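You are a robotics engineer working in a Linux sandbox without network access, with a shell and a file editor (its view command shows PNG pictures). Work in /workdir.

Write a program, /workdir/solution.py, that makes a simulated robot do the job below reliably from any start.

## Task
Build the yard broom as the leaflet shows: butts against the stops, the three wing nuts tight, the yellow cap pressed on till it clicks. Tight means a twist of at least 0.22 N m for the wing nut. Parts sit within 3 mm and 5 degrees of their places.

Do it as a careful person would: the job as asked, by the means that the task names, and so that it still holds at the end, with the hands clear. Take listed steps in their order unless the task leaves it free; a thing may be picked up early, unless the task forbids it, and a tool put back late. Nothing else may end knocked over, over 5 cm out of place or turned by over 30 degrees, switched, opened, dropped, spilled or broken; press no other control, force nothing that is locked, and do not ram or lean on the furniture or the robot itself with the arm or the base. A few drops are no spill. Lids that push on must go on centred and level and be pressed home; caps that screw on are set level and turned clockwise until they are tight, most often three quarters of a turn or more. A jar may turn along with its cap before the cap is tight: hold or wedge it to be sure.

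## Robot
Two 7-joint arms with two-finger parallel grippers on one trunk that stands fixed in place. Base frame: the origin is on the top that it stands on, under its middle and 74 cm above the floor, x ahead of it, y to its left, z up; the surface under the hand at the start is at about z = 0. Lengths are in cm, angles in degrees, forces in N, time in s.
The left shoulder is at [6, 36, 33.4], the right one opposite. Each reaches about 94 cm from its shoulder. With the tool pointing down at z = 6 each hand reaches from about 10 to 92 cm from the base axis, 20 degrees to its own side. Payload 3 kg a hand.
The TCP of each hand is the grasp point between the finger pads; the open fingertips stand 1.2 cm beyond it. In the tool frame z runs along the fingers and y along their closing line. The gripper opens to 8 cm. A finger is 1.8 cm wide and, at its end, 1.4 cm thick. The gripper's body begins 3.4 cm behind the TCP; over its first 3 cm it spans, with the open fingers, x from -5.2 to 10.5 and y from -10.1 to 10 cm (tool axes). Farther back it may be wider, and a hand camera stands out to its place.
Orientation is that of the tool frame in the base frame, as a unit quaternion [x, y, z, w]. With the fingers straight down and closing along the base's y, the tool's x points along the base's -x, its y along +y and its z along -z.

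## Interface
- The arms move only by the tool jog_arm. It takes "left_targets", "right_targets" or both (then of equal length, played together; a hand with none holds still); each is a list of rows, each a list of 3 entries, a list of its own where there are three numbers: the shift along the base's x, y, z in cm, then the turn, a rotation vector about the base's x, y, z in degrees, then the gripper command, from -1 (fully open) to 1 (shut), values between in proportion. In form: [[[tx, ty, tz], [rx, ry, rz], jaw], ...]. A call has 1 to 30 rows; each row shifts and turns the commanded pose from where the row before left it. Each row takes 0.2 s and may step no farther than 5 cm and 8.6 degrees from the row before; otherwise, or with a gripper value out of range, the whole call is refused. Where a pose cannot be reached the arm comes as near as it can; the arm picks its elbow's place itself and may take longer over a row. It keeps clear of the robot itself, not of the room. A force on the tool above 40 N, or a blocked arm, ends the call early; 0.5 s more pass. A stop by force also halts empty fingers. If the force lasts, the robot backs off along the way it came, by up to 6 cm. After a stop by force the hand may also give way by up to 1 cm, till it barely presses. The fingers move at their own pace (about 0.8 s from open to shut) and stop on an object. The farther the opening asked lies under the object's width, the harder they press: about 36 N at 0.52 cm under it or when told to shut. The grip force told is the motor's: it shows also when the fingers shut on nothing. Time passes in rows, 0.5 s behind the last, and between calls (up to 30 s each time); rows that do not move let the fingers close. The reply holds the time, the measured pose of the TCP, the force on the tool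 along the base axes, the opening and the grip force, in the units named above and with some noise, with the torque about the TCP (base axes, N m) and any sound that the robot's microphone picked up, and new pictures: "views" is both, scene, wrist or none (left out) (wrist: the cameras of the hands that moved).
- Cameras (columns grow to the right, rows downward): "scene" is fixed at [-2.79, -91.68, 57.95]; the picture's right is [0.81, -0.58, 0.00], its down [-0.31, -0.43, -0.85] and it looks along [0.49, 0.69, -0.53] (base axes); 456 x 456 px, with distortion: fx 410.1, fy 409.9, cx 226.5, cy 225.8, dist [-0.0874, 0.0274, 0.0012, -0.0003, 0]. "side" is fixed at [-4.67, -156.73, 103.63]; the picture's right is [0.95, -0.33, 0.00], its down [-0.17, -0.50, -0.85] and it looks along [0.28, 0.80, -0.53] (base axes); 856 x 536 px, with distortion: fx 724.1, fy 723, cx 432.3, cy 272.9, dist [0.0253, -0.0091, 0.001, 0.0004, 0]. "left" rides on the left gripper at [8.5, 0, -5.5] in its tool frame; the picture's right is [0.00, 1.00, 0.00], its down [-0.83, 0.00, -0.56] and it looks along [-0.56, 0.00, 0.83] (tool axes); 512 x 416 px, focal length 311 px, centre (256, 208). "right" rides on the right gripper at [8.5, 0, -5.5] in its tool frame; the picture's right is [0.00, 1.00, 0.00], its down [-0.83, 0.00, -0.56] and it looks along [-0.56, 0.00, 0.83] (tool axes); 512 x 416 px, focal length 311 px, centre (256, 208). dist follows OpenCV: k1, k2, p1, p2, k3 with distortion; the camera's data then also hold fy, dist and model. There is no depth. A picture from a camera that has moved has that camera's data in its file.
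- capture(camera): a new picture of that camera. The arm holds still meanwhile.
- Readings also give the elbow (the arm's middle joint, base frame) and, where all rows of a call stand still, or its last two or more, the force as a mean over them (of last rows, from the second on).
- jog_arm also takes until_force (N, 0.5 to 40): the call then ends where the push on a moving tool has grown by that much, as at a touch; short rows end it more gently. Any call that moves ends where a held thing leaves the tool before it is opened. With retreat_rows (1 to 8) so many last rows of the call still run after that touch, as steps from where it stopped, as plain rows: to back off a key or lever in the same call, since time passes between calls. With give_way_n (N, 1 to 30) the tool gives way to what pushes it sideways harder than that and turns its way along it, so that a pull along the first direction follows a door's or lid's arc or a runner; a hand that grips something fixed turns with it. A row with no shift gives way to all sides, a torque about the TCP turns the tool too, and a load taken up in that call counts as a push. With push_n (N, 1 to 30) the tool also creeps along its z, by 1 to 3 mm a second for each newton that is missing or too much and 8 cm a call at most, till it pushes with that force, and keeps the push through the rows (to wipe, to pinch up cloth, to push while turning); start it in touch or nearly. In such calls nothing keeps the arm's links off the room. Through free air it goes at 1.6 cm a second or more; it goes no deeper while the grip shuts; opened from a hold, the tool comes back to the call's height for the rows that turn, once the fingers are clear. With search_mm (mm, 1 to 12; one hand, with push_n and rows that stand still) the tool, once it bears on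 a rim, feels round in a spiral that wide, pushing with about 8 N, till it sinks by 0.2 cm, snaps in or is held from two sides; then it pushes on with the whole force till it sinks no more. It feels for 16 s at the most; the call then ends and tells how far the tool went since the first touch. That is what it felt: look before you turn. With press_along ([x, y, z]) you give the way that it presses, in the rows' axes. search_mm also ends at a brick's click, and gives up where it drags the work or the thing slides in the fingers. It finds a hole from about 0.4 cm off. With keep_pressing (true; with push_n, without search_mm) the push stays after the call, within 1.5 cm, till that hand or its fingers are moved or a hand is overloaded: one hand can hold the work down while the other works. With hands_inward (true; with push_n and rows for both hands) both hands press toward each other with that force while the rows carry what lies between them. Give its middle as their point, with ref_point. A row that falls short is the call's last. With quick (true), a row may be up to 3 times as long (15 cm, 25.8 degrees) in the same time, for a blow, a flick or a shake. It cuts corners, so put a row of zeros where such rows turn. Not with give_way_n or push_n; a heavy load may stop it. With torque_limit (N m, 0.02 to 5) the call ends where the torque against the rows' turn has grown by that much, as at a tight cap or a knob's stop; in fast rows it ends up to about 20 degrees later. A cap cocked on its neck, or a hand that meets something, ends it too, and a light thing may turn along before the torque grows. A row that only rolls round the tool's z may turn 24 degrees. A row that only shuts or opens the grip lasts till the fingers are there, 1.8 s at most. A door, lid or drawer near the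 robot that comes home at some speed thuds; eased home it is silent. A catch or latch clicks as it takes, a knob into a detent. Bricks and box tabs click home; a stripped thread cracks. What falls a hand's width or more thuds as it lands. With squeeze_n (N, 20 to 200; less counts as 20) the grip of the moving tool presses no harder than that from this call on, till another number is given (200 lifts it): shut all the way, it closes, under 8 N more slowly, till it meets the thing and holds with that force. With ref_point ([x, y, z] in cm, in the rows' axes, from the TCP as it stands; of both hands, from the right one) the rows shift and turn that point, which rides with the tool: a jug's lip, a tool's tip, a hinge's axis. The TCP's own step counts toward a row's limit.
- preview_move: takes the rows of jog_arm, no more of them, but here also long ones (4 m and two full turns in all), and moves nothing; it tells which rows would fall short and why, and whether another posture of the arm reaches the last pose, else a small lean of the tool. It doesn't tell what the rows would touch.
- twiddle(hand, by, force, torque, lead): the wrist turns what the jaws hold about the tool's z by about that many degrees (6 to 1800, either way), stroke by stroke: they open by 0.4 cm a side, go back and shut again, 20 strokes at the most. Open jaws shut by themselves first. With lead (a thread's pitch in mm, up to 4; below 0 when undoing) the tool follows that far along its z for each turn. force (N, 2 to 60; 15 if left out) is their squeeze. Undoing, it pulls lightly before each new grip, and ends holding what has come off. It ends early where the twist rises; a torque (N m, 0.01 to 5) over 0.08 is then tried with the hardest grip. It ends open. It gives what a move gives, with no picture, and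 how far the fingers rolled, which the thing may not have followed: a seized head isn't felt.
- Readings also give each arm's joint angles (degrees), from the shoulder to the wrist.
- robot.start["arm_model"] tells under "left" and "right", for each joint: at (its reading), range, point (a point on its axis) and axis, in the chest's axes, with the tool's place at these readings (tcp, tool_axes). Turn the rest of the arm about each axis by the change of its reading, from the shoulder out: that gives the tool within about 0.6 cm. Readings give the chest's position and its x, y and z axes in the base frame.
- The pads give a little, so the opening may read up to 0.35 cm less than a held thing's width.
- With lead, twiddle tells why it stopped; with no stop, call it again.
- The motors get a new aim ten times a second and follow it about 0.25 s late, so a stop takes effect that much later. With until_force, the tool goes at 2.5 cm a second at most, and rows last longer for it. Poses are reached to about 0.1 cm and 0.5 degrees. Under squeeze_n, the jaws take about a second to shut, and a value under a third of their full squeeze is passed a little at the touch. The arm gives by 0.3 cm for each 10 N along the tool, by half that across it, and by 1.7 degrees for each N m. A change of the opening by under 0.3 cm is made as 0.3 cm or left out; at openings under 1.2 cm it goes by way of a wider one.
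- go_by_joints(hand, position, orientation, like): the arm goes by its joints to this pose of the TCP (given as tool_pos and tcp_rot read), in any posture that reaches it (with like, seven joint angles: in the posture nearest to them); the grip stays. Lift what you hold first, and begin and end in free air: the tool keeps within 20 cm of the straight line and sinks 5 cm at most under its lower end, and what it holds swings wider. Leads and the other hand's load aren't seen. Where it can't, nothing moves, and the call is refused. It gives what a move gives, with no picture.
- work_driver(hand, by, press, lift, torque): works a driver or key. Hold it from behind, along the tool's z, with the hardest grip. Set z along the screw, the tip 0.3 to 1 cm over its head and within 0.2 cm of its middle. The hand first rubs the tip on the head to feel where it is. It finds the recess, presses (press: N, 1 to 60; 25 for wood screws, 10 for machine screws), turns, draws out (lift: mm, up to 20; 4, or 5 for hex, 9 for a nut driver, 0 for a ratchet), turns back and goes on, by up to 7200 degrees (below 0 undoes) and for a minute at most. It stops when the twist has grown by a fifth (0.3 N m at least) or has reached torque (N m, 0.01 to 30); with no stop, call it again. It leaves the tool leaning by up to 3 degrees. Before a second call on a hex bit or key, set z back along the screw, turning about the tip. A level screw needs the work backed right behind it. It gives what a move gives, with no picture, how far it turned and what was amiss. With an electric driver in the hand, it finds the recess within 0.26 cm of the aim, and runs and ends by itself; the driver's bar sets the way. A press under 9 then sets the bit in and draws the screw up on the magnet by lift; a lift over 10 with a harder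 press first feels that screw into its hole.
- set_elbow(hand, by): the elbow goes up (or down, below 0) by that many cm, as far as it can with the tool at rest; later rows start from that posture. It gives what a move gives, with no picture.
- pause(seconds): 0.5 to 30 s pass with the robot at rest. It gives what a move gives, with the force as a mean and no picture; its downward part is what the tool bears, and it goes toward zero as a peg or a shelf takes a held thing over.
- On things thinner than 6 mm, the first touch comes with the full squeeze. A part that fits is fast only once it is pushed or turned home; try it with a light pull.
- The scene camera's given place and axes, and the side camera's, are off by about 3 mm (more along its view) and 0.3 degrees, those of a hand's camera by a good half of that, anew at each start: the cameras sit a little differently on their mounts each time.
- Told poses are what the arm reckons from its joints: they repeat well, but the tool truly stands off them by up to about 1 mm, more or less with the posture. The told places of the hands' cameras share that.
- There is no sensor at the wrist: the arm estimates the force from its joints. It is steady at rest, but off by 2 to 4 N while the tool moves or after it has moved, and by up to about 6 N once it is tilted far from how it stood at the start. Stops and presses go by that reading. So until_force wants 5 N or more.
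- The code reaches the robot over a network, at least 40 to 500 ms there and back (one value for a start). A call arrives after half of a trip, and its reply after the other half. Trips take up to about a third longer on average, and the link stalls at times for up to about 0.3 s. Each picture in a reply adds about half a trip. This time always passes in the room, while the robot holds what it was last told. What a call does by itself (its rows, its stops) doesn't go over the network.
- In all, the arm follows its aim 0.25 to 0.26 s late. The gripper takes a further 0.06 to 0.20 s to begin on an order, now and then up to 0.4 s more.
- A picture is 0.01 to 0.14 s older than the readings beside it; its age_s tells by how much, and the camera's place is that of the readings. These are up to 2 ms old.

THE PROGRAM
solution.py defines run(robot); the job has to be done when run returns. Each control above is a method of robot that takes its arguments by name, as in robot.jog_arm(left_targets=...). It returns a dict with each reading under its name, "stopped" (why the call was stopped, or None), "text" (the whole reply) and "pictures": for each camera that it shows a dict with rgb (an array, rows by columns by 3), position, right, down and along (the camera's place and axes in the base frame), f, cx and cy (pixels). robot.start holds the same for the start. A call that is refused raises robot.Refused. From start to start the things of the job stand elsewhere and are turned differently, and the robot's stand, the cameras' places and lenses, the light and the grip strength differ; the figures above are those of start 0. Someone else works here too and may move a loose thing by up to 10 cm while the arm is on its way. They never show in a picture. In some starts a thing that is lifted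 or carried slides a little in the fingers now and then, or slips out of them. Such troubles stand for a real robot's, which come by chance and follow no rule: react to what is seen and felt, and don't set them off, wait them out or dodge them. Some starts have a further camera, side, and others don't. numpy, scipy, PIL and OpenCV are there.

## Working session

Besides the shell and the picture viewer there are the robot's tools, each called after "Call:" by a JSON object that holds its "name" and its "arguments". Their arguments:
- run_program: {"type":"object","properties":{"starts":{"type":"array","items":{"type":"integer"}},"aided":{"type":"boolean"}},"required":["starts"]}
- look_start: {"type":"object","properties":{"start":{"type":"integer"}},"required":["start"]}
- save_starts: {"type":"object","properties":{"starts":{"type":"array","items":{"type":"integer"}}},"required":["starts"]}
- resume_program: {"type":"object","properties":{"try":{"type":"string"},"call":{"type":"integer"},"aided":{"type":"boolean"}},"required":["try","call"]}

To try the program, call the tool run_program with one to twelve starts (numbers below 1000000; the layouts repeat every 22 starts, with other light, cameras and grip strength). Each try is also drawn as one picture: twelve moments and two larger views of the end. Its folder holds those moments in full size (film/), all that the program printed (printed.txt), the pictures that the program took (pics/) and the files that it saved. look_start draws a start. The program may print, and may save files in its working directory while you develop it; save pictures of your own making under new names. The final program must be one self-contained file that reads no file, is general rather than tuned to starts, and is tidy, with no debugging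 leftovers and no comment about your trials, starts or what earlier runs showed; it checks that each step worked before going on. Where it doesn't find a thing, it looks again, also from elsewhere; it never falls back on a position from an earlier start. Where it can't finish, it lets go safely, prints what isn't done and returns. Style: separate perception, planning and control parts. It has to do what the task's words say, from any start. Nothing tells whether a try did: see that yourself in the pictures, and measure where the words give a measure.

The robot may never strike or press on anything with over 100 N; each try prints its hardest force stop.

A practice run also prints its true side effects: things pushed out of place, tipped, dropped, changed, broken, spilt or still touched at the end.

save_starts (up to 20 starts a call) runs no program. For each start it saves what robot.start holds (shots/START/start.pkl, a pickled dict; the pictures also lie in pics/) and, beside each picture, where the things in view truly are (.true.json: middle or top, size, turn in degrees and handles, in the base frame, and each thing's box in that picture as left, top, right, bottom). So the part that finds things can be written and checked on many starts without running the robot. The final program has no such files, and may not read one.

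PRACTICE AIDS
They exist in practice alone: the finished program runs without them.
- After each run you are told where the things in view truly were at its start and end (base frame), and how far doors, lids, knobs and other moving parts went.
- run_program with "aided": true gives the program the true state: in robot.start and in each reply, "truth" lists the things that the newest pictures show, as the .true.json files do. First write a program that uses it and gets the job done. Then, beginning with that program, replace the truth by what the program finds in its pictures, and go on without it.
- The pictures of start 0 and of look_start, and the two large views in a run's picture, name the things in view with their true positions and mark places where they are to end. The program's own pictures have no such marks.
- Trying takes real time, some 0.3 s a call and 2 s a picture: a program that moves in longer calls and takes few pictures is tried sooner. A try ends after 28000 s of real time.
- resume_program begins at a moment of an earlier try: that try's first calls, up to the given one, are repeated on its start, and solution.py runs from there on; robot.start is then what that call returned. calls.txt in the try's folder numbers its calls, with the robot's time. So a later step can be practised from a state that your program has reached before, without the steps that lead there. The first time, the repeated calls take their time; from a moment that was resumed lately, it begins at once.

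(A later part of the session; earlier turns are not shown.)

Call:
{"name": "run_program", "arguments": {"starts": [68,71,72,75,76,77,78,79,88,89,92,96]}}

```text
start 68: the program ran to its end; ended at 3237 s after 2061 calls; force stops 0; side effects: none; picture: runs/047_start68/film.png
truly, at the start (base frame, cm): grooved broom shell middle [31.6, 27.9, 2.4], turned -100.0 degrees; broom bundle middle [15.1, -12.5, 1.2], turned -68.0 degrees; broom bundle middle [26.8, -21.0, 1.2], turned -90.0 degrees; broom bundle middle [31.6, -21.0, 1.2], turned -90.0 degrees; broom bundle middle [36.4, -21.0, 1.2], turned -90.0 degrees; broom bundle middle [41.2, -21.0, 1.2], turned -90.0 degrees; broom bundle middle [46.0, -21.0, 1.2], turned -90.0 degrees; broom bundle middle [50.7, -21.6, 1.2], turned -91.0 degrees; broom bundle middle [60.5, -16.3, 1.2], turned -85.0 degrees; broom handle middle [28.5, 13.3, 1.2], turned 179.0 degrees; handle grip middle [69.3, -12.2, 5.5], turned 17.0 degrees; clamp bar middle [55.8, 28.2, 2.2], turned 2.0 degrees; broom head cover middle [62.8, 56.3, 1.1], turned 98.0 degrees; washer middle [49.8, 39.6, 1.8], turned 92.0 degrees; washer middle [50.0, 34.6, 1.8], turned 92.0 degrees; washer middle [50.1, 29.6, 1.8], turned 92.0 degrees
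truly, at the end (base frame, cm): grooved broom shell middle [41.2, 7.3, 2.4], turned 93.0 degrees; broom bundle middle [43.8, -10.4, 1.5], turned -56.0 degrees; broom bundle middle [35.1, -10.6, 1.5], turned -86.0 degrees; broom bundle middle [38.0, -10.6, 1.5], turned -82.0 degrees; broom bundle middle [40.9, -10.6, 1.5], turned -54.0 degrees; broom bundle middle [49.6, -9.7, 1.5], turned 6.0 degrees; broom bundle middle [46.7, -10.3, 1.5], turned -55.0 degrees; broom bundle middle [52.4, -9.2, 1.5], turned -165.0 degrees; broom bundle middle [32.1, -10.4, 1.5], turned -16.0 degrees; broom handle middle [40.1, 24.9, 1.4], turned -86.0 degrees; handle grip middle [17.8, -1.9, 1.5], turned 30.0 degrees; clamp bar middle [41.4, 3.4, 2.6], turned -86.0 degrees; broom head cover middle [41.2, 7.4, 3.9], turned 94.0 degrees; washer middle [49.8, 39.6, 1.8], turned 92.0 degrees; washer middle [50.0, 34.6, 1.8], turned 92.0 degrees; washer middle [50.1, -5.3, 1.0], turned 12.0 degrees
paused
['3 washer to fit', '3 wing nut to fit', '1 grip to fit', '1 cap to fit', 'wing nuts to tighten', 'handle to set straight']

start 71: the program ran to its end; ended at 1345 s after 873 calls; force stops 1, the hardest at 40 N; side effects: none; picture: runs/047_start71/film.png
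truly, at the start (base frame, cm): grooved broom shell middle [30.6, 25.3, 2.4], turned 1.0 degrees; broom bundle middle [14.4, -11.8, 1.2], turned -76.0 degrees; broom bundle middle [25.9, -21.0, 1.2], turned -88.0 degrees; broom bundle middle [31.6, -21.0, 1.2], turned -90.0 degrees; broom bundle middle [36.4, -21.0, 1.2], turned -90.0 degrees; broom bundle middle [41.2, -21.0, 1.2], turned -90.0 degrees; broom bundle middle [46.0, -21.0, 1.2], turned -90.0 degrees; broom bundle middle [50.8, -21.0, 1.2], turned -90.0 degrees; broom bundle middle [59.3, -21.8, 1.2], turned -96.0 degrees; broom handle middle [38.5, 6.5, 1.2], turned -180.0 degrees; handle grip middle [43.4, 24.6, 5.5], turned -104.0 degrees; clamp bar middle [57.2, 23.1, 2.2], turned 0.0 degrees; broom head cover middle [46.5, 49.2, 1.1], turned 105.0 degrees; washer middle [51.5, 34.5, 1.8], turned 90.0 degrees; washer middle [51.5, 29.5, 1.8], turned 90.0 degrees; washer middle [51.6, 24.5, 1.8], turned 90.0 degrees
truly, at the end (base frame, cm): grooved broom shell middle [32.8, 9.3, 2.4], turned 74.0 degrees; broom bundle middle [35.0, -9.5, 1.5], turned -118.0 degrees; broom bundle middle [21.0, -5.6, 1.5], turned -94.0 degrees; broom bundle middle [18.2, -4.4, 1.5], turned -83.0 degrees; broom bundle middle [23.7, -6.5, 1.5], turned -113.0 degrees; broom bundle middle [26.5, -7.5, 1.5], turned -134.0 degrees; broom bundle middle [31.9, -8.9, 1.5], turned -130.0 degrees; broom bundle middle [29.3, -8.3, 1.5], turned -134.0 degrees; broom bundle middle [37.9, -10.0, 1.5], turned -87.0 degrees; broom handle middle [37.7, 26.2, 1.4], turned -107.0 degrees; handle grip middle [70.3, 51.6, 1.5], turned -76.0 degrees; clamp bar middle [31.6, 5.5, 2.6], turned 74.0 degrees; broom head cover middle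 [32.8, 9.2, 3.9], turned 74.0 degrees; washer middle [41.9, 2.5, 3.4], turned 164.0 degrees; washer middle [21.4, 8.6, 3.4], turned 164.0 degrees; washer middle [14.3, 4.0, 0.1], turned -46.0 degrees
FAILED ne 3133, in guarded
    try: job.work(**kw); print('done' if not job.undone() else 'paused')
         ~~~~~~~~^^^^^^
  File "solution.py", line 3034, in work
    raise Trouble(str(trouble))
<run_path>.Trouble: the right arm was held up: out of reach

['1 washer to fit', '3 wing nut to fit', '1 grip to fit', '1 cap to fit', 'wing nuts to tighten', 'handle to set straight']

start 72: the program ran to its end; ended at 1588 s after 1014 calls; force stops 0; side effects: none; picture: runs/047_start72/film.png
truly, at the start (base frame, cm): grooved broom shell middle [25.6, 5.3, 2.4], turned -89.0 degrees; broom bundle middle [17.5, -38.0, 1.2], turned -85.0 degrees; broom bundle middle [25.5, -41.5, 1.2], turned -87.0 degrees; broom bundle middle [31.6, -41.0, 1.2], turned -90.0 degrees; broom bundle middle [36.4, -41.0, 1.2], turned -90.0 degrees; broom bundle middle [41.2, -41.0, 1.2], turned -90.0 degrees; broom bundle middle [46.0, -41.0, 1.2], turned -90.0 degrees; broom bundle middle [50.8, -41.0, 1.2], turned -90.0 degrees; broom bundle middle [60.8, -34.1, 1.2], turned -88.0 degrees; broom handle middle [33.6, -12.3, 1.2], turned -179.0 degrees; handle grip middle [27.8, -18.2, 5.5], turned -27.0 degrees; clamp bar middle [56.7, 7.6, 2.2], turned -12.0 degrees; broom head cover middle [54.7, 32.1, 1.1], turned -89.0 degrees; washer middle [53.7, 20.0, 1.8], turned 78.0 degrees; washer middle [52.6, 15.1, 1.8], turned 78.0 degrees; washer middle [51.6, 10.3, 1.8], turned 78.0 degrees
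truly, at the end (base frame, cm): grooved broom shell middle [34.5, -0.9, 2.4], turned -55.0 degrees; broom bundle middle [18.5, 9.2, 1.5], turned -141.0 degrees; broom bundle middle [16.3, 7.3, 1.5], turned -139.0 degrees; broom bundle middle [30.4, 18.4, 1.5], turned 139.0 degrees; broom bundle middle [25.4, 14.5, 1.5], turned -149.0 degrees; broom bundle middle [33.1, 18.9, 1.5], turned 105.0 degrees; broom bundle middle [23.0, 12.8, 1.5], turned -147.0 degrees; broom bundle middle [27.8, 16.1, 1.5], turned -152.0 degrees; broom bundle middle [20.7, 11.0, 1.5], turned -144.0 degrees; broom handle middle [44.6, -15.2, 1.4], turned 125.0 degrees; handle grip middle [43.7, 20.3, 1.5], turned -30.0 degrees; clamp bar middle [32.3, 2.4, 2.6], turned -55.0 degrees; broom head cover middle [34.5, -1.0, 3.9], turned -55.0 degrees; washer middle [23.6, -3.8, 3.4], turned 65.0 degrees; washer middle [41.0, 8.3, 3.4], turned 65.0 degrees; washer middle [36.9, -4.4, 3.6], turned -2.0 degrees
FAILED ion.py", line 3133, in guarded
    try: job.work(**kw); print('done' if not job.undone() else 'paused')
         ~~~~~~~~^^^^^^
  File "solution.py", line 3034, in work
    raise Trouble(str(trouble))
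<run_path>.Trouble: the wing nut cannot be moved

['1 wing nut to fit', '1 grip to fit', '1 cap to fit', 'wing nuts to tighten', 'handle to set straight']

start 75: the program ran to its end; ended at 2739 s after 1408 calls; force stops 0; side effects: none; picture: runs/047_start75/film.png
truly, at the start (base frame, cm): grooved broom shell middle [31.0, 38.8, 2.4], turned 38.0 degrees; broom bundle middle [16.5, -9.1, 1.2], turned -74.0 degrees; broom bundle middle [26.8, -11.0, 1.2], turned -90.0 degrees; broom bundle middle [31.6, -11.0, 1.2], turned -90.0 degrees; broom bundle middle [36.4, -11.0, 1.2], turned -90.0 degrees; broom bundle middle [41.2, -11.0, 1.2], turned -90.0 degrees; broom bundle middle [46.0, -11.0, 1.2], turned -90.0 degrees; broom bundle middle [50.8, -11.0, 1.2], turned -90.0 degrees; broom bundle middle [60.3, -11.8, 1.2], turned -91.0 degrees; broom handle middle [34.4, 15.9, 1.2], turned -177.0 degrees; handle grip middle [58.3, 13.7, 5.5], turned -69.0 degrees; clamp bar middle [56.0, 33.8, 2.2], turned 4.0 degrees; broom head cover middle [46.3, 69.1, 1.1], turned 101.0 degrees; washer middle [49.7, 44.9, 1.8], turned 94.0 degrees; washer middle [50.0, 40.0, 1.8], turned 94.0 degrees; washer middle [50.3, 35.0, 1.8], turned 94.0 degrees
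truly, at the end (base frame, cm): grooved broom shell middle [45.4, 11.0, 2.4], turned 98.0 degrees; broom bundle middle [58.0, -4.5, 1.5], turned -132.0 degrees; broom bundle middle [49.4, -6.4, 1.5], turned -136.0 degrees; broom bundle middle [46.4, -7.3, 1.5], turned -124.0 degrees; broom bundle middle [52.2, -6.0, 1.5], turned -134.0 degrees; broom bundle middle [55.2, -5.2, 1.5], turned -133.0 degrees; broom bundle middle [37.7, -7.4, 1.5], turned -170.0 degrees; broom bundle middle [43.6, -7.2, 1.5], turned -131.0 degrees; broom bundle middle [40.7, -7.4, 1.5], turned -140.0 degrees; broom handle middle [42.8, 28.4, 1.4], turned -82.0 degrees; handle grip middle [53.9, 53.4, 1.5], turned -75.0 degrees; clamp bar middle [46.1, 7.1, 2.6], turned -82.0 degrees; broom head cover middle [45.5, 10.9, 3.9], turned 99.0 degrees; washer middle [56.4, 8.7, 3.4], turned -21.0 degrees; washer middle [35.4, 5.6, 3.4], turned -21.0 degrees; washer middle [44.6, -3.1, 1.0], turned -92.0 degrees
paused
['1 washer to fit', '3 wing nut to fit', '1 grip to fit', '1 cap to fit', 'wing nuts to tighten', 'handle to set straight']

start 76: the program ran to its end; ended at 1338 s after 855 calls; force stops 0; side effects: none; picture: runs/047_start76/film.png
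truly, at the start (base frame, cm): grooved broom shell middle [25.0, 13.2, 2.4], turned 35.0 degrees; broom bundle middle [21.0, -30.9, 1.2], turned -93.0 degrees; broom bundle middle [26.8, -31.0, 1.2], turned -90.0 degrees; broom bundle middle [31.6, -31.0, 1.2], turned -90.0 degrees; broom bundle middle [36.4, -31.0, 1.2], turned -90.0 degrees; broom bundle middle [41.2, -31.0, 1.2], turned -90.0 degrees; broom bundle middle [46.0, -31.0, 1.2], turned -90.0 degrees; broom bundle middle [50.8, -31.0, 1.2], turned -90.0 degrees; broom bundle middle [55.6, -31.0, 1.2], turned -90.0 degrees; broom handle middle [39.8, -4.3, 1.2], turned 179.0 degrees; handle grip middle [61.0, -29.3, 5.5], turned 21.0 degrees; clamp bar middle [47.6, 13.9, 2.2], turned 2.0 degrees; broom head cover middle [59.9, 44.4, 1.1], turned 24.0 degrees; washer middle [41.7, 25.3, 1.8], turned 92.0 degrees; washer middle [41.8, 20.3, 1.8], turned 92.0 degrees; washer middle [41.9, 15.3, 1.8], turned 92.0 degrees
truly, at the end (base frame, cm): grooved broom shell middle [35.1, -6.8, 2.4], turned 98.0 degrees; broom bundle middle [47.7, -22.3, 1.5], turned -97.0 degrees; broom bundle middle [44.7, -23.1, 1.5], turned -126.0 degrees; broom bundle middle [39.1, -24.3, 1.5], turned -149.0 degrees; broom bundle middle [27.5, -25.3, 1.5], turned -142.0 degrees; broom bundle middle [42.0, -23.7, 1.5], turned -134.0 degrees; broom bundle middle [30.3, -25.2, 1.5], turned -167.0 degrees; broom bundle middle [33.3, -25.0, 1.5], turned -162.0 degrees; broom bundle middle [36.2, -24.7, 1.5], turned -157.0 degrees; broom handle middle [32.6, 10.6, 1.4], turned -82.0 degrees; handle grip middle [16.3, -6.3, 1.5], turned 0.0 degrees; clamp bar middle [35.6, -10.7, 2.6], turned -82.0 degrees; broom head cover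 middle [35.1, -6.9, 3.9], turned 98.0 degrees; washer middle [46.2, -9.1, 3.4], turned -171.0 degrees; washer middle [25.1, -12.2, 3.4], turned -172.0 degrees; washer middle [28.6, -2.1, 0.5], turned -66.0 degrees
FAILED ution.py", line 3133, in guarded
    try: job.work(**kw); print('done' if not job.undone() else 'paused')
         ~~~~~~~~^^^^^^
  File "solution.py", line 3034, in work
    raise Trouble(str(trouble))
<run_path>.Trouble: the washer cannot be moved

['1 washer to fit', '3 wing nut to fit', '1 grip to fit', '1 cap to fit', 'wing nuts to tighten', 'handle to set straight']

start 77: the program ran to its end; ended at 2191 s after 1311 calls; force stops 0; side effects: none; picture: runs/047_start77/film.png
truly, at the start (base frame, cm): grooved broom shell middle [31.4, 9.6, 2.4], turned -10.0 degrees; broom bundle middle [18.3, -32.7, 1.2], turned -83.0 degrees; broom bundle middle [25.4, -41.6, 1.2], turned -90.0 degrees; broom bundle middle [31.2, -40.9, 1.2], turned -92.0 degrees; broom bundle middle [36.4, -41.0, 1.2], turned -90.0 degrees; broom bundle middle [41.2, -41.0, 1.2], turned -90.0 degrees; broom bundle middle [46.0, -41.0, 1.2], turned -90.0 degrees; broom bundle middle [50.8, -41.0, 1.2], turned -90.0 degrees; broom bundle middle [58.2, -36.3, 1.2], turned -85.0 degrees; broom handle middle [40.7, -13.4, 1.2], turned 176.0 degrees; handle grip middle [15.8, -10.4, 5.5], turned -12.0 degrees; clamp bar middle [51.5, 7.6, 2.2], turned 4.0 degrees; broom head cover middle [66.3, 37.5, 1.1], turned 172.0 degrees; washer middle [45.2, 18.8, 1.8], turned 94.0 degrees; washer middle [45.5, 13.8, 1.8], turned 94.0 degrees; washer middle [45.8, 8.8, 1.8], turned 94.0 degrees
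truly, at the end (base frame, cm): grooved broom shell middle [30.8, -8.3, 2.4], turned -73.0 degrees; broom bundle middle [15.9, 5.6, 1.5], turned 115.0 degrees; broom bundle middle [18.7, 6.8, 1.5], turned 120.0 degrees; broom bundle middle [21.3, 7.7, 1.5], turned 131.0 degrees; broom bundle middle [35.6, 11.5, 1.5], turned 83.0 degrees; broom bundle middle [29.8, 10.4, 1.5], turned 115.0 degrees; broom bundle middle [24.1, 8.8, 1.5], turned 137.0 degrees; broom bundle middle [32.7, 11.0, 1.5], turned 97.0 degrees; broom bundle middle [26.9, 9.6, 1.5], turned 131.0 degrees; broom handle middle [35.6, -25.1, 1.6], turned 106.0 degrees; handle grip middle [38.1, -33.7, 1.5], turned 16.0 degrees; clamp bar middle [29.7, -4.4, 2.6], turned -73.0 degrees; broom head cover middle [30.8, -8.3, 3.9], turned -73.0 degrees; washer middle [19.4, -7.5, 3.4], turned 106.0 degrees; washer middle [39.8, -1.5, 3.4], turned 106.0 degrees; washer middle [31.9, -12.3, 3.5], turned 31.0 degrees
paused
['1 cap to fit', 'handle to set straight']

start 78: the program ran to its end; ended at 1875 s after 1113 calls; force stops 0; side effects: none; picture: runs/047_start78/film.png
truly, at the start (base frame, cm): grooved broom shell middle [31.5, 6.5, 2.4], turned -19.0 degrees; broom bundle middle [19.4, -45.0, 1.2], turned -96.0 degrees; broom bundle middle [26.4, -42.3, 1.2], turned -90.0 degrees; broom bundle middle [31.6, -41.0, 1.2], turned -90.0 degrees; broom bundle middle [36.4, -41.0, 1.2], turned -90.0 degrees; broom bundle middle [41.3, -38.0, 1.2], turned -90.0 degrees; broom bundle middle [46.0, -41.0, 1.2], turned -90.0 degrees; broom bundle middle [50.8, -41.0, 1.2], turned -90.0 degrees; broom bundle middle [59.6, -35.7, 1.2], turned -90.0 degrees; broom handle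 middle [28.0, -11.6, 1.2], turned -175.0 degrees; handle grip middle [6.0, -15.2, 5.5], turned 62.0 degrees; clamp bar middle [55.9, 4.5, 2.2], turned 0.0 degrees; broom head cover middle [33.8, 35.4, 1.1], turned 94.0 degrees; washer middle [50.3, 16.0, 1.8], turned 90.0 degrees; washer middle [50.3, 11.0, 1.8], turned 90.0 degrees; washer middle [50.3, 6.0, 1.8], turned 90.0 degrees
truly, at the end (base frame, cm): grooved broom shell middle [33.2, 5.8, 2.4], turned 50.0 degrees; broom bundle middle [30.2, -14.0, 1.5], turned -126.0 degrees; broom bundle middle [27.6, -12.5, 1.5], turned -66.0 degrees; broom bundle middle [16.2, -3.0, 1.5], turned -89.0 degrees; broom bundle middle [22.9, -9.0, 1.5], turned -56.0 degrees; broom bundle middle [18.2, -5.3, 1.5], turned -83.0 degrees; broom bundle middle [25.2, -10.8, 1.5], turned -120.0 degrees; broom bundle middle [20.7, -7.3, 1.5], turned -68.0 degrees; broom bundle middle [14.1, -0.9, 1.5], turned -69.0 degrees; broom handle middle [44.2, 19.5, 1.5], turned -129.0 degrees; handle grip middle [31.4, 21.8, 1.5], turned 60.0 degrees; clamp bar middle [30.6, 2.8, 2.6], turned 50.0 degrees; broom head cover middle [33.2, 5.9, 3.9], turned 50.0 degrees; washer middle [38.9, -3.9, 3.4], turned 141.0 degrees; washer middle [22.6, 9.6, 3.4], turned 141.0 degrees; washer middle [35.9, 9.1, 3.6], turned -115.0 degrees
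paused
['1 grip to fit', '1 cap to fit', 'handle to set straight']

start 79: the program ran to its end; ended at 1494 s after 927 calls; force stops 1, the hardest at 40 N; side effects: none; picture: runs/047_start79/film.png
truly, at the start (base frame, cm): grooved broom shell middle [24.4, 34.8, 2.4], turned 174.0 degrees; broom bundle middle [16.8, -7.8, 1.2], turned -90.0 degrees; broom bundle middle [25.8, -5.1, 1.2], turned -91.0 degrees; broom bundle middle [31.2, -12.7, 1.2], turned -90.0 degrees; broom bundle middle [36.4, -11.0, 1.2], turned -90.0 degrees; broom bundle middle [41.2, -11.0, 1.2], turned -90.0 degrees; broom bundle middle [46.0, -11.0, 1.2], turned -90.0 degrees; broom bundle middle [50.8, -11.0, 1.2], turned -90.0 degrees; broom bundle middle [60.5, -7.3, 1.2], turned -90.0 degrees; broom handle middle [35.1, 16.6, 1.2], turned -177.0 degrees; handle grip middle [37.0, 36.1, 5.5], turned 148.0 degrees; clamp bar middle [57.7, 37.2, 2.2], turned 9.0 degrees; broom head cover middle [51.0, 64.7, 1.1], turned 68.0 degrees; washer middle [50.4, 47.7, 1.8], turned 99.0 degrees; washer middle [51.2, 42.8, 1.8], turned 99.0 degrees; washer middle [51.9, 37.9, 1.8], turned 99.0 degrees
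truly, at the end (base frame, cm): grooved broom shell middle [41.3, 17.9, 2.4], turned 94.0 degrees; broom bundle middle [46.8, -0.1, 1.5], turned -62.0 degrees; broom bundle middle [49.9, 0.1, 1.5], turned -61.0 degrees; broom bundle middle [32.2, -0.1, 1.5], turned -108.0 degrees; broom bundle middle [35.1, -0.2, 1.5], turned -95.0 degrees; broom bundle middle [38.0, -0.2, 1.5], turned -86.0 degrees; broom bundle middle [40.9, -0.2, 1.5], turned -81.0 degrees; broom bundle middle [43.8, -0.1, 1.5], turned -68.0 degrees; broom bundle middle [52.8, 0.7, 1.5], turned -60.0 degrees; broom handle middle [40.0, 35.3, 1.5], turned -86.0 degrees; handle grip middle [39.4, 44.3, 1.5], turned -171.0 degrees; clamp bar middle [41.7, 13.9, 2.6], turned 94.0 degrees; broom head cover middle [41.2, 17.9, 3.9], turned 94.0 degrees; washer middle [40.9, 22.1, 3.5], turned -26.0 degrees; washer middle [52.1, 14.7, 3.4], turned -175.0 degrees; washer middle [30.9, 13.2, 3.4], turned -59.0 degrees
paused
['1 cap to fit', 'handle to set straight']

start 88: the program ran to its end; ended at 1836 s after 1217 calls; force stops 0; side effects: none; picture: runs/047_start88/film.png
truly, at the start (base frame, cm): grooved broom shell middle [31.6, 7.3, 2.4], turned 165.0 degrees; broom bundle middle [18.3, -41.6, 1.2], turned -89.0 degrees; broom bundle middle [25.6, -41.7, 1.2], turned -86.0 degrees; broom bundle middle [31.6, -39.5, 1.2], turned -90.0 degrees; broom bundle middle [36.2, -40.4, 1.2], turned -90.0 degrees; broom bundle middle [41.2, -41.0, 1.2], turned -90.0 degrees; broom bundle middle [46.0, -41.0, 1.2], turned -90.0 degrees; broom bundle middle [50.8, -41.0, 1.2], turned -90.0 degrees; broom bundle middle [56.5, -34.4, 1.2], turned -90.0 degrees; broom handle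 middle [38.5, -13.5, 1.2], turned -180.0 degrees; handle grip middle [45.6, -19.1, 5.5], turned -115.0 degrees; clamp bar middle [57.2, 4.3, 2.2], turned 3.0 degrees; broom head cover middle [64.5, 36.4, 1.1], turned 19.0 degrees; washer middle [51.0, 15.5, 1.8], turned 93.0 degrees; washer middle [51.3, 10.5, 1.8], turned 93.0 degrees; washer middle [51.6, 5.5, 1.8], turned 93.0 degrees
truly, at the end (base frame, cm): grooved broom shell middle [34.0, -0.5, 2.4], turned -54.0 degrees; broom bundle middle [15.7, 7.5, 1.5], turned 114.0 degrees; broom bundle middle [17.7, 9.4, 1.5], turned 124.0 degrees; broom bundle middle [29.7, 18.2, 1.5], turned 156.0 degrees; broom bundle middle [22.3, 13.2, 1.5], turned 144.0 degrees; broom bundle middle [20.0, 11.3, 1.5], turned 136.0 degrees; broom bundle middle [24.6, 14.9, 1.5], turned 150.0 degrees; broom bundle middle [27.0, 16.5, 1.5], turned 154.0 degrees; broom bundle middle [32.2, 19.3, 1.5], turned 156.0 degrees; broom handle middle [44.3, -14.7, 1.6], turned 126.0 degrees; handle grip middle [49.6, -21.9, 1.5], turned 36.0 degrees; clamp bar middle [31.7, 2.7, 2.6], turned -54.0 degrees; broom head cover middle [34.1, -0.5, 3.9], turned -54.0 degrees; washer middle [36.4, -3.9, 3.5], turned 12.0 degrees; washer middle [23.1, -3.5, 3.4], turned 96.0 degrees; washer middle [40.4, 8.9, 3.4], turned 96.0 degrees
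done

start 89: the program ran to its end; ended at 1374 s after 840 calls; force stops 0; side effects: none; picture: runs/047_start89/film.png
truly, at the start (base frame, cm): grooved broom shell middle [31.4, 47.2, 2.4], turned 159.0 degrees; broom bundle middle [12.4, -1.6, 1.2], turned -107.0 degrees; broom bundle middle [24.5, -5.4, 1.2], turned -91.0 degrees; broom bundle middle [31.6, -1.0, 1.2], turned -90.0 degrees; broom bundle middle [36.4, -1.0, 1.2], turned -90.0 degrees; broom bundle middle [41.2, -1.0, 1.2], turned -90.0 degrees; broom bundle middle [46.0, -1.0, 1.2], turned -90.0 degrees; broom bundle middle [50.8, -1.0, 1.2], turned -90.0 degrees; broom bundle middle [60.0, -0.6, 1.2], turned -94.0 degrees; broom handle middle [37.0, 28.1, 1.2], turned 179.0 degrees; handle grip middle [16.5, 24.4, 5.5], turned -122.0 degrees; clamp bar middle [53.9, 45.4, 2.2], turned -1.0 degrees; broom head cover middle [55.0, 74.4, 1.1], turned -68.0 degrees; washer middle [48.6, 57.0, 1.8], turned 89.0 degrees; washer middle [48.5, 52.0, 1.8], turned 89.0 degrees; washer middle [48.4, 47.0, 1.8], turned 89.0 degrees
truly, at the end (base frame, cm): grooved broom shell middle [40.8, 22.9, 2.4], turned 93.0 degrees; broom bundle middle [52.1, 6.1, 1.5], turned -16.0 degrees; broom bundle middle [46.0, 5.3, 1.5], turned -111.0 degrees; broom bundle middle [31.5, 4.9, 1.5], turned -144.0 degrees; broom bundle middle [34.6, 4.7, 1.5], turned -122.0 degrees; broom bundle middle [37.3, 4.6, 1.5], turned -114.0 degrees; broom bundle middle [40.2, 4.8, 1.5], turned -98.0 degrees; broom bundle middle [43.3, 5.1, 1.5], turned -37.0 degrees; broom bundle middle [48.9, 5.7, 1.5], turned -41.0 degrees; broom handle middle [39.6, 40.4, 1.6], turned -86.0 degrees; handle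 grip middle [38.9, 49.4, 1.5], turned -176.0 degrees; clamp bar middle [41.2, 18.9, 2.6], turned -87.0 degrees; broom head cover middle [40.8, 23.0, 3.9], turned 93.0 degrees; washer middle [40.6, 27.1, 3.5], turned -27.0 degrees; washer middle [51.6, 19.7, 3.4], turned -26.0 degrees; washer middle [30.5, 18.4, 3.4], turned 138.0 degrees
done

start 92: the program ran to its end; ended at 2741 s after 1509 calls; force stops 0; side effects: none; picture: runs/047_start92/film.png
truly, at the start (base frame, cm): grooved broom shell middle [33.0, 30.1, 2.4], turned -90.0 degrees; broom bundle middle [14.6, -1.4, 1.2], turned -92.0 degrees; broom bundle middle [26.2, -12.0, 1.2], turned -88.0 degrees; broom bundle middle [31.6, -11.0, 1.2], turned -90.0 degrees; broom bundle middle [36.5, -13.2, 1.2], turned -90.0 degrees; broom bundle middle [41.2, -11.0, 1.2], turned -90.0 degrees; broom bundle middle [46.0, -11.0, 1.2], turned -90.0 degrees; broom bundle middle [50.8, -11.0, 1.2], turned -90.0 degrees; broom bundle middle [58.7, -5.0, 1.2], turned -91.0 degrees; broom handle middle [36.3, 17.9, 1.2], turned 177.0 degrees; handle grip middle [33.2, 46.7, 5.5], turned 71.0 degrees; clamp bar middle [54.7, 35.4, 2.2], turned -1.0 degrees; broom head cover middle [47.8, 63.7, 1.1], turned -82.0 degrees; washer middle [49.2, 47.0, 1.8], turned 89.0 degrees; washer middle [49.1, 42.0, 1.8], turned 89.0 degrees; washer middle [49.1, 37.0, 1.8], turned 89.0 degrees
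truly, at the end (base frame, cm): grooved broom shell middle [41.0, 15.4, 2.4], turned 94.0 degrees; broom bundle middle [52.3, -1.1, 1.5], turned -1.0 degrees; broom bundle middle [49.2, -1.7, 1.5], turned -168.0 degrees; broom bundle middle [31.8, -2.4, 1.5], turned -51.0 degrees; broom bundle middle [34.9, -2.6, 1.5], turned -40.0 degrees; broom bundle middle [37.9, -2.6, 1.5], turned -34.0 degrees; broom bundle middle [40.7, -2.5, 1.5], turned -24.0 degrees; broom bundle middle [43.7, -2.4, 1.5], turned -18.0 degrees; broom bundle middle [46.4, -2.1, 1.5], turned -18.0 degrees; broom handle middle [39.9, 32.9, 1.4], turned -86.0 degrees; handle grip middle [68.0, 62.4, 1.5], turned 119.0 degrees; clamp bar middle [41.2, 11.5, 2.6], turned -86.0 degrees; broom head cover middle [41.0, 15.3, 3.9], turned 94.0 degrees; washer middle [50.6, 2.6, 0.1], turned 9.0 degrees; hanging cap middle [60.0, 20.0, 1.4], turned -43.0 degrees; wing nut middle [62.6, 38.3, 0.7], turned -152.0 degrees
FAILED tion.py", line 3133, in guarded
    try: job.work(**kw); print('done' if not job.undone() else 'paused')
         ~~~~~~~~^^^^^^
  File "solution.py", line 3034, in work
    raise Trouble(str(trouble))
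<run_path>.Trouble: a washer is not to be found

['3 washer to fit', '3 wing nut to fit', '1 grip to fit', '1 cap to fit', 'wing nuts to tighten', 'handle to set straight']

start 96: the program ran to its end; ended at 2764 s after 1269 calls; force stops 0; side effects: none; picture: runs/047_start96/film.png
truly, at the start (base frame, cm): grooved broom shell middle [31.3, 48.6, 2.4], turned 153.0 degrees; broom bundle middle [12.0, -2.8, 1.2], turned -99.0 degrees; broom bundle middle [19.3, -8.9, 1.2], turned -90.0 degrees; broom bundle middle [27.4, -14.1, 1.2], turned -92.0 degrees; broom bundle middle [34.5, -14.8, 1.2], turned -92.0 degrees; broom bundle middle [39.7, -11.8, 1.2], turned -90.0 degrees; broom bundle middle [46.0, -11.0, 1.2], turned -90.0 degrees; broom bundle middle [50.8, -12.1, 1.2], turned -90.0 degrees; broom bundle middle [58.3, -12.9, 1.2], turned -99.0 degrees; broom handle middle [37.6, 16.3, 1.2], turned 178.0 degrees; handle grip middle [30.7, 29.9, 5.5], turned -8.0 degrees; clamp bar middle [57.2, 35.0, 2.2], turned 1.0 degrees; broom head cover middle [65.3, 62.6, 1.1], turned -67.0 degrees; washer middle [51.4, 46.5, 1.8], turned 91.0 degrees; washer middle [51.5, 41.5, 1.8], turned 91.0 degrees; washer middle [51.6, 36.5, 1.8], turned 91.0 degrees
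truly, at the end (base frame, cm): grooved broom shell middle [40.8, 15.5, 2.4], turned 98.0 degrees; broom bundle middle [53.6, -0.2, 1.5], turned -130.0 degrees; broom bundle middle [50.7, -1.0, 1.5], turned -140.0 degrees; broom bundle middle [47.6, -1.7, 1.5], turned -20.0 degrees; broom bundle middle [33.3, -3.0, 1.5], turned -90.0 degrees; broom bundle middle [36.3, -3.0, 1.5], turned -49.0 degrees; broom bundle middle [39.1, -2.8, 1.5], turned -118.0 degrees; broom bundle middle [42.0, -2.5, 1.5], turned -120.0 degrees; broom bundle middle [44.9, -2.1, 1.5], turned -123.0 degrees; broom handle middle [38.1, 32.9, 1.4], turned -82.0 degrees; handle grip middle [47.9, 51.9, 1.5], turned -61.0 degrees; clamp bar middle [41.4, 11.5, 2.6], turned -82.0 degrees; broom head cover middle [40.7, 15.6, 3.9], turned 98.0 degrees; washer middle [40.2, 19.7, 3.6], turned -22.0 degrees; washer middle [30.8, 10.1, 3.4], turned 119.0 degrees; washer middle [51.8, 13.2, 3.4], turned -22.0 degrees
paused
['1 grip to fit', '1 cap to fit', 'handle to set straight']
```

```bash
cd /workdir; for s in 68 71 72 75 76 77 78 79 88 89 92 96; do echo "== $s"; grep -n "^TROUBLE\|^END\|^DROP\|^found\|DRAG\|^width.*1.5$" runs/047_start$s/log.txt | cut -c1-110 | head -34; done
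```

```text
== 68
743:DROP washer [-13.17  -8.7    0.  ] [50.53 -5.38  0.  ]
746:TROUBLE test drop
1147:TROUBLE a washer is not to be found
1496:TROUBLE a washer is not to be found
1822:TROUBLE a washer is not to be found
2191:TROUBLE a washer is not to be found
2217:END ['3 washer to fit', '3 wing nut to fit', '1 grip to fit', '1 cap to fit', 'wing nuts to tighten', 'ha
== 71
823:DROP washer [-8.86 10.97  0.  ] [19.56  3.84  0.  ]
826:TROUBLE test drop
859:found washer (18.89,2.58,0.20 y0.0 t0.0,0.0)
938:NEXT washer left DRAG [  18.49    1.89    1.4  -210.     -0.      0.  ] [  16.49    1.89    1.4  -210.    
968:found washer (18.88,2.59,0.20 y0.0 t0.0,0.0)
969:NEXT washer right DRAG [ 18.48   1.9    1.4  150.    -0.     0.  ] [ 16.48   1.9    1.4  150.    -0.     0
982:found washer (16.99,2.61,0.20 y0.0 t0.0,0.0)
1027:TROUBLE the right arm was held up: out of reach
1067:TROUBLE the right arm was held up: out of reach
1107:TROUBLE the right arm was held up: out of reach
1147:TROUBLE the right arm was held up: out of reach
1209:TROUBLE the right arm was held up: out of reach
1249:TROUBLE the right arm was held up: out of reach
1325:END ['1 washer to fit', '3 wing nut to fit', '1 grip to fit', '1 cap to fit', 'wing nuts to tighten', 'ha
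== 72
873:DROP washer [ 5.84 -9.5   0.  ] [ 30.43 -11.74   0.  ]
876:TROUBLE test drop
902:found washer (30.15,-12.49,0.20 y0.0 t0.0,0.0)
1013:DROP wing nut [-9.67  9.3   0.  ] [36.16 11.8   0.  ]
1016:TROUBLE test drop
1106:found wing nut (20.86,29.85,2.60 y0.0 t0.0,0.0)
1157:NEXT wing nut right DRAG [ 20.65  30.22   5.94 120.    20.     0.  ] [ 24.15  36.29   5.94 120.    20.   
1182:found wing nut (21.78,30.32,2.60 y0.0 t0.0,0.0)
1183:NEXT wing nut right DRAG [ 21.4   30.54   5.94 150.    20.     0.  ] [ 21.4   34.54   5.94 150.    20.   
1192:TROUBLE the right hand has no clear way
1220:NEXT wing nut right DRAG [ 21.34  30.32   5.94 180.    20.     0.  ] [ 21.34  34.32   5.94 180.    20.   
1229:TROUBLE the right hand has no clear way
1256:NEXT wing nut right DRAG [ 21.8   29.41   5.94 210.    20.     0.  ] [ 21.8   33.41   5.94 210.    20.   
1265:TROUBLE the right hand has no clear way
1292:NEXT wing nut right DRAG [ 21.8   29.41   5.94  30.   -20.     0.  ] [ 21.8   33.41   5.94  30.   -20.   
1301:TROUBLE the right hand has no clear way
1344:NEXT wing nut right DRAG [ 21.34  29.52   5.94  -0.   -20.     0.  ] [ 22.34  27.79   5.94  -0.   -20.   
1353:TROUBLE the right hand has no clear way
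1380:TROUBLE the wing nut cannot be moved
1433:END ['1 wing nut to fit', '1 grip to fit', '1 cap to fit', 'wing nuts to tighten', 'handle to set straigh
== 75
819:TROUBLE the bundle is not in the fingers as it was taken
1031:DROP washer [-14.06   2.64   0.  ] [44.66 -3.13  0.  ]
1034:TROUBLE test drop
1061:found washer (44.96,-3.37,2.60 y0.0 t0.0,0.0)
1127:width 0.0 expected 1.5
1128:TROUBLE the fingers missed the washer
1329:TROUBLE a washer is not to be found
1518:TROUBLE a washer is not to be found
1702:TROUBLE a washer is not to be found
1912:TROUBLE a washer is not to be found
1935:END ['1 washer to fit', '3 wing nut to fit', '1 grip to fit', '1 cap to fit', 'wing nuts to tighten', 'ha
== 76
431:TROUBLE the right hand has no clear way
930:DROP washer [5.56 6.26 0.  ] [28.05 -2.27  0.  ]
933:TROUBLE test drop
959:found washer (28.62,-2.06,0.20 y0.0 t0.0,0.0)
1039:TROUBLE the washer cannot be moved
1063:TROUBLE the washer cannot be moved
1086:TROUBLE the washer cannot be moved
1109:TROUBLE the washer cannot be moved
1154:TROUBLE the washer cannot be moved
1177:TROUBLE the washer cannot be moved
1231:END ['1 washer to fit', '3 wing nut to fit', '1 grip to fit', '1 cap to fit', 'wing nuts to tighten', 'ha
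== 77
821:DROP washer [-1.42  4.86  0.  ] [34.94 -6.32  0.  ]
824:TROUBLE test drop
863:found washer (35.29,-7.20,3.60 y0.0 t0.0,0.0)
997:DROP wing nut [-12.43  11.36   0.  ] [38.65  5.81  0.  ]
1000:TROUBLE test drop
1026:found wing nut (38.59,5.86,0.00 y92.6 t0.0,0.0)
1121:TROUBLE the fingers met something over the wing nut
1161:found wing nut (44.46,-6.09,1.49 y150.4 t-0.0,90.0)
1217:NEXT wing nut right DRAG [ 38.96   6.1    3.34 212.58 -20.     0.  ] [ 40.8    9.65   3.34 212.58 -20.   
1236:found wing nut (38.55,5.75,0.00 y86.7 t0.0,0.0)
1237:NEXT wing nut right DRAG [ 38.98   5.73   3.34 176.7  -20.     0.  ] [ 41.18   9.07   3.34 176.7  -20.   
1262:found wing nut (38.56,5.75,0.00 y85.7 t0.0,0.0)
1263:NEXT wing nut right DRAG [38.99  5.72  3.34 -4.29 20.    0.  ] [40.99  5.57  3.34 -4.29 20.    0.  ] (40.
1288:found wing nut (39.32,5.18,0.70 y105.9 t-0.0,90.0)
1610:END ['1 cap to fit', 'handle to set straight'] cpu 231 wall min 68
== 78
812:DROP washer [-1.37 -0.05  0.  ] [33.93  6.49  0.  ]
815:TROUBLE test drop
845:found washer (34.13,6.48,3.60 y0.0 t0.0,0.0)
966:DROP wing nut [-12.29   3.     0.  ] [24.47  0.09  0.  ]
969:TROUBLE test drop
1002:found wing nut (24.24,-0.50,2.60 y0.0 t0.0,0.0)
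1012:width 1.4 expected 1.5
1035:found wing nut (41.86,-14.12,0.00 y137.1 t0.0,0.0)
1392:TROUBLE the grip does not go on the handle
1428:END ['1 grip to fit', '1 cap to fit', 'handle to set straight'] cpu 245 wall min 73
== 79
569:TROUBLE the fingers met something over the cover
599:found cover (44.05,71.63,0.00 y67.7 t0.0,0.0)
650:DROP washer [ 1.2  -2.23  0.  ] [43.17 18.43  0.  ]
653:TROUBLE test drop
677:found washer (43.29,18.41,3.60 y0.0 t0.0,0.0)
815:DROP wing nut [-4.63  2.19  0.  ] [39.18 12.26  0.  ]
818:TROUBLE test drop
842:found wing nut (39.94,8.37,2.60 y0.0 t0.0,0.0)
852:width 1.43 expected 1.5
864:found wing nut (19.98,6.47,0.00 y95.8 t0.0,0.0)
880:TROUBLE the fingers missed the wing nut
910:found wing nut (56.30,16.58,0.70 y45.0 t-0.0,90.0)
1203:TROUBLE the grip does not go on the handle
1305:END ['1 cap to fit', 'handle to set straight'] cpu 217 wall min 70
== 88
822:DROP washer [-0.96 -3.52  0.  ] [31.06 -2.68  0.  ]
825:TROUBLE test drop
857:found washer (30.86,-2.65,3.60 y0.0 t0.0,0.0)
967:DROP wing nut [-7.24  7.07  0.  ] [36.36  8.6   0.  ]
970:TROUBLE test drop
1001:found wing nut (35.87,9.85,2.60 y0.0 t0.0,0.0)
1016:width 1.31 expected 1.5
1029:found wing nut (35.10,-21.73,0.00 y119.1 t0.0,0.0)
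1500:END [] cpu 194 wall min 66
== 89
277:TROUBLE the bundle slipped out of the fingers
312:found bundle (37.14,22.60,0.90 y-90.8 t1.0,0.0)
671:DROP washer [ 3.21 -1.29  0.  ] [41.1 28.5  0. ]
674:TROUBLE test drop
698:found washer (42.01,28.31,3.60 y0.0 t0.0,0.0)
819:DROP wing nut [ 3.49 -4.62  0.  ] [44.29 29.21  0.  ]
822:TROUBLE test drop
849:found wing nut (44.09,29.22,3.40 y105.1 t0.0,0.0)
1186:END [] cpu 171 wall min 61
== 92
642:DROP washer [-13.59  -7.     0.  ] [49.05  2.33  0.  ]
645:TROUBLE test drop
832:TROUBLE a washer is not to be found
1030:TROUBLE a washer is not to be found
1240:TROUBLE a washer is not to be found
1448:TROUBLE a washer is not to be found
1629:TROUBLE a washer is not to be found
1679:END ['3 washer to fit', '3 wing nut to fit', '1 grip to fit', '1 cap to fit', 'wing nuts to tighten', 'ha
== 96
567:TROUBLE the left hand has no clear way
710:DROP washer [ 3.19 -1.85  0.  ] [42.69 18.67  0.  ]
713:TROUBLE test drop
738:found washer (42.72,18.63,3.60 y0.0 t0.0,0.0)
840:DROP wing nut [-7.36 -4.34  0.  ] [46.5   8.56  0.  ]
843:TROUBLE test drop
1049:TROUBLE a wing nut is not to be found
1250:found wing nut (54.32,9.30,4.30 y0.0 t0.0,0.0)
1283:width 0.0 expected 1.5
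1284:TROUBLE the fingers missed the wing nut
1426:found wing nut (22.37,14.46,0.00 y146.6 t0.0,0.0)
1513:END ['1 grip to fit', '1 cap to fit', 'handle to set straight'] cpu 511 wall min 69
```

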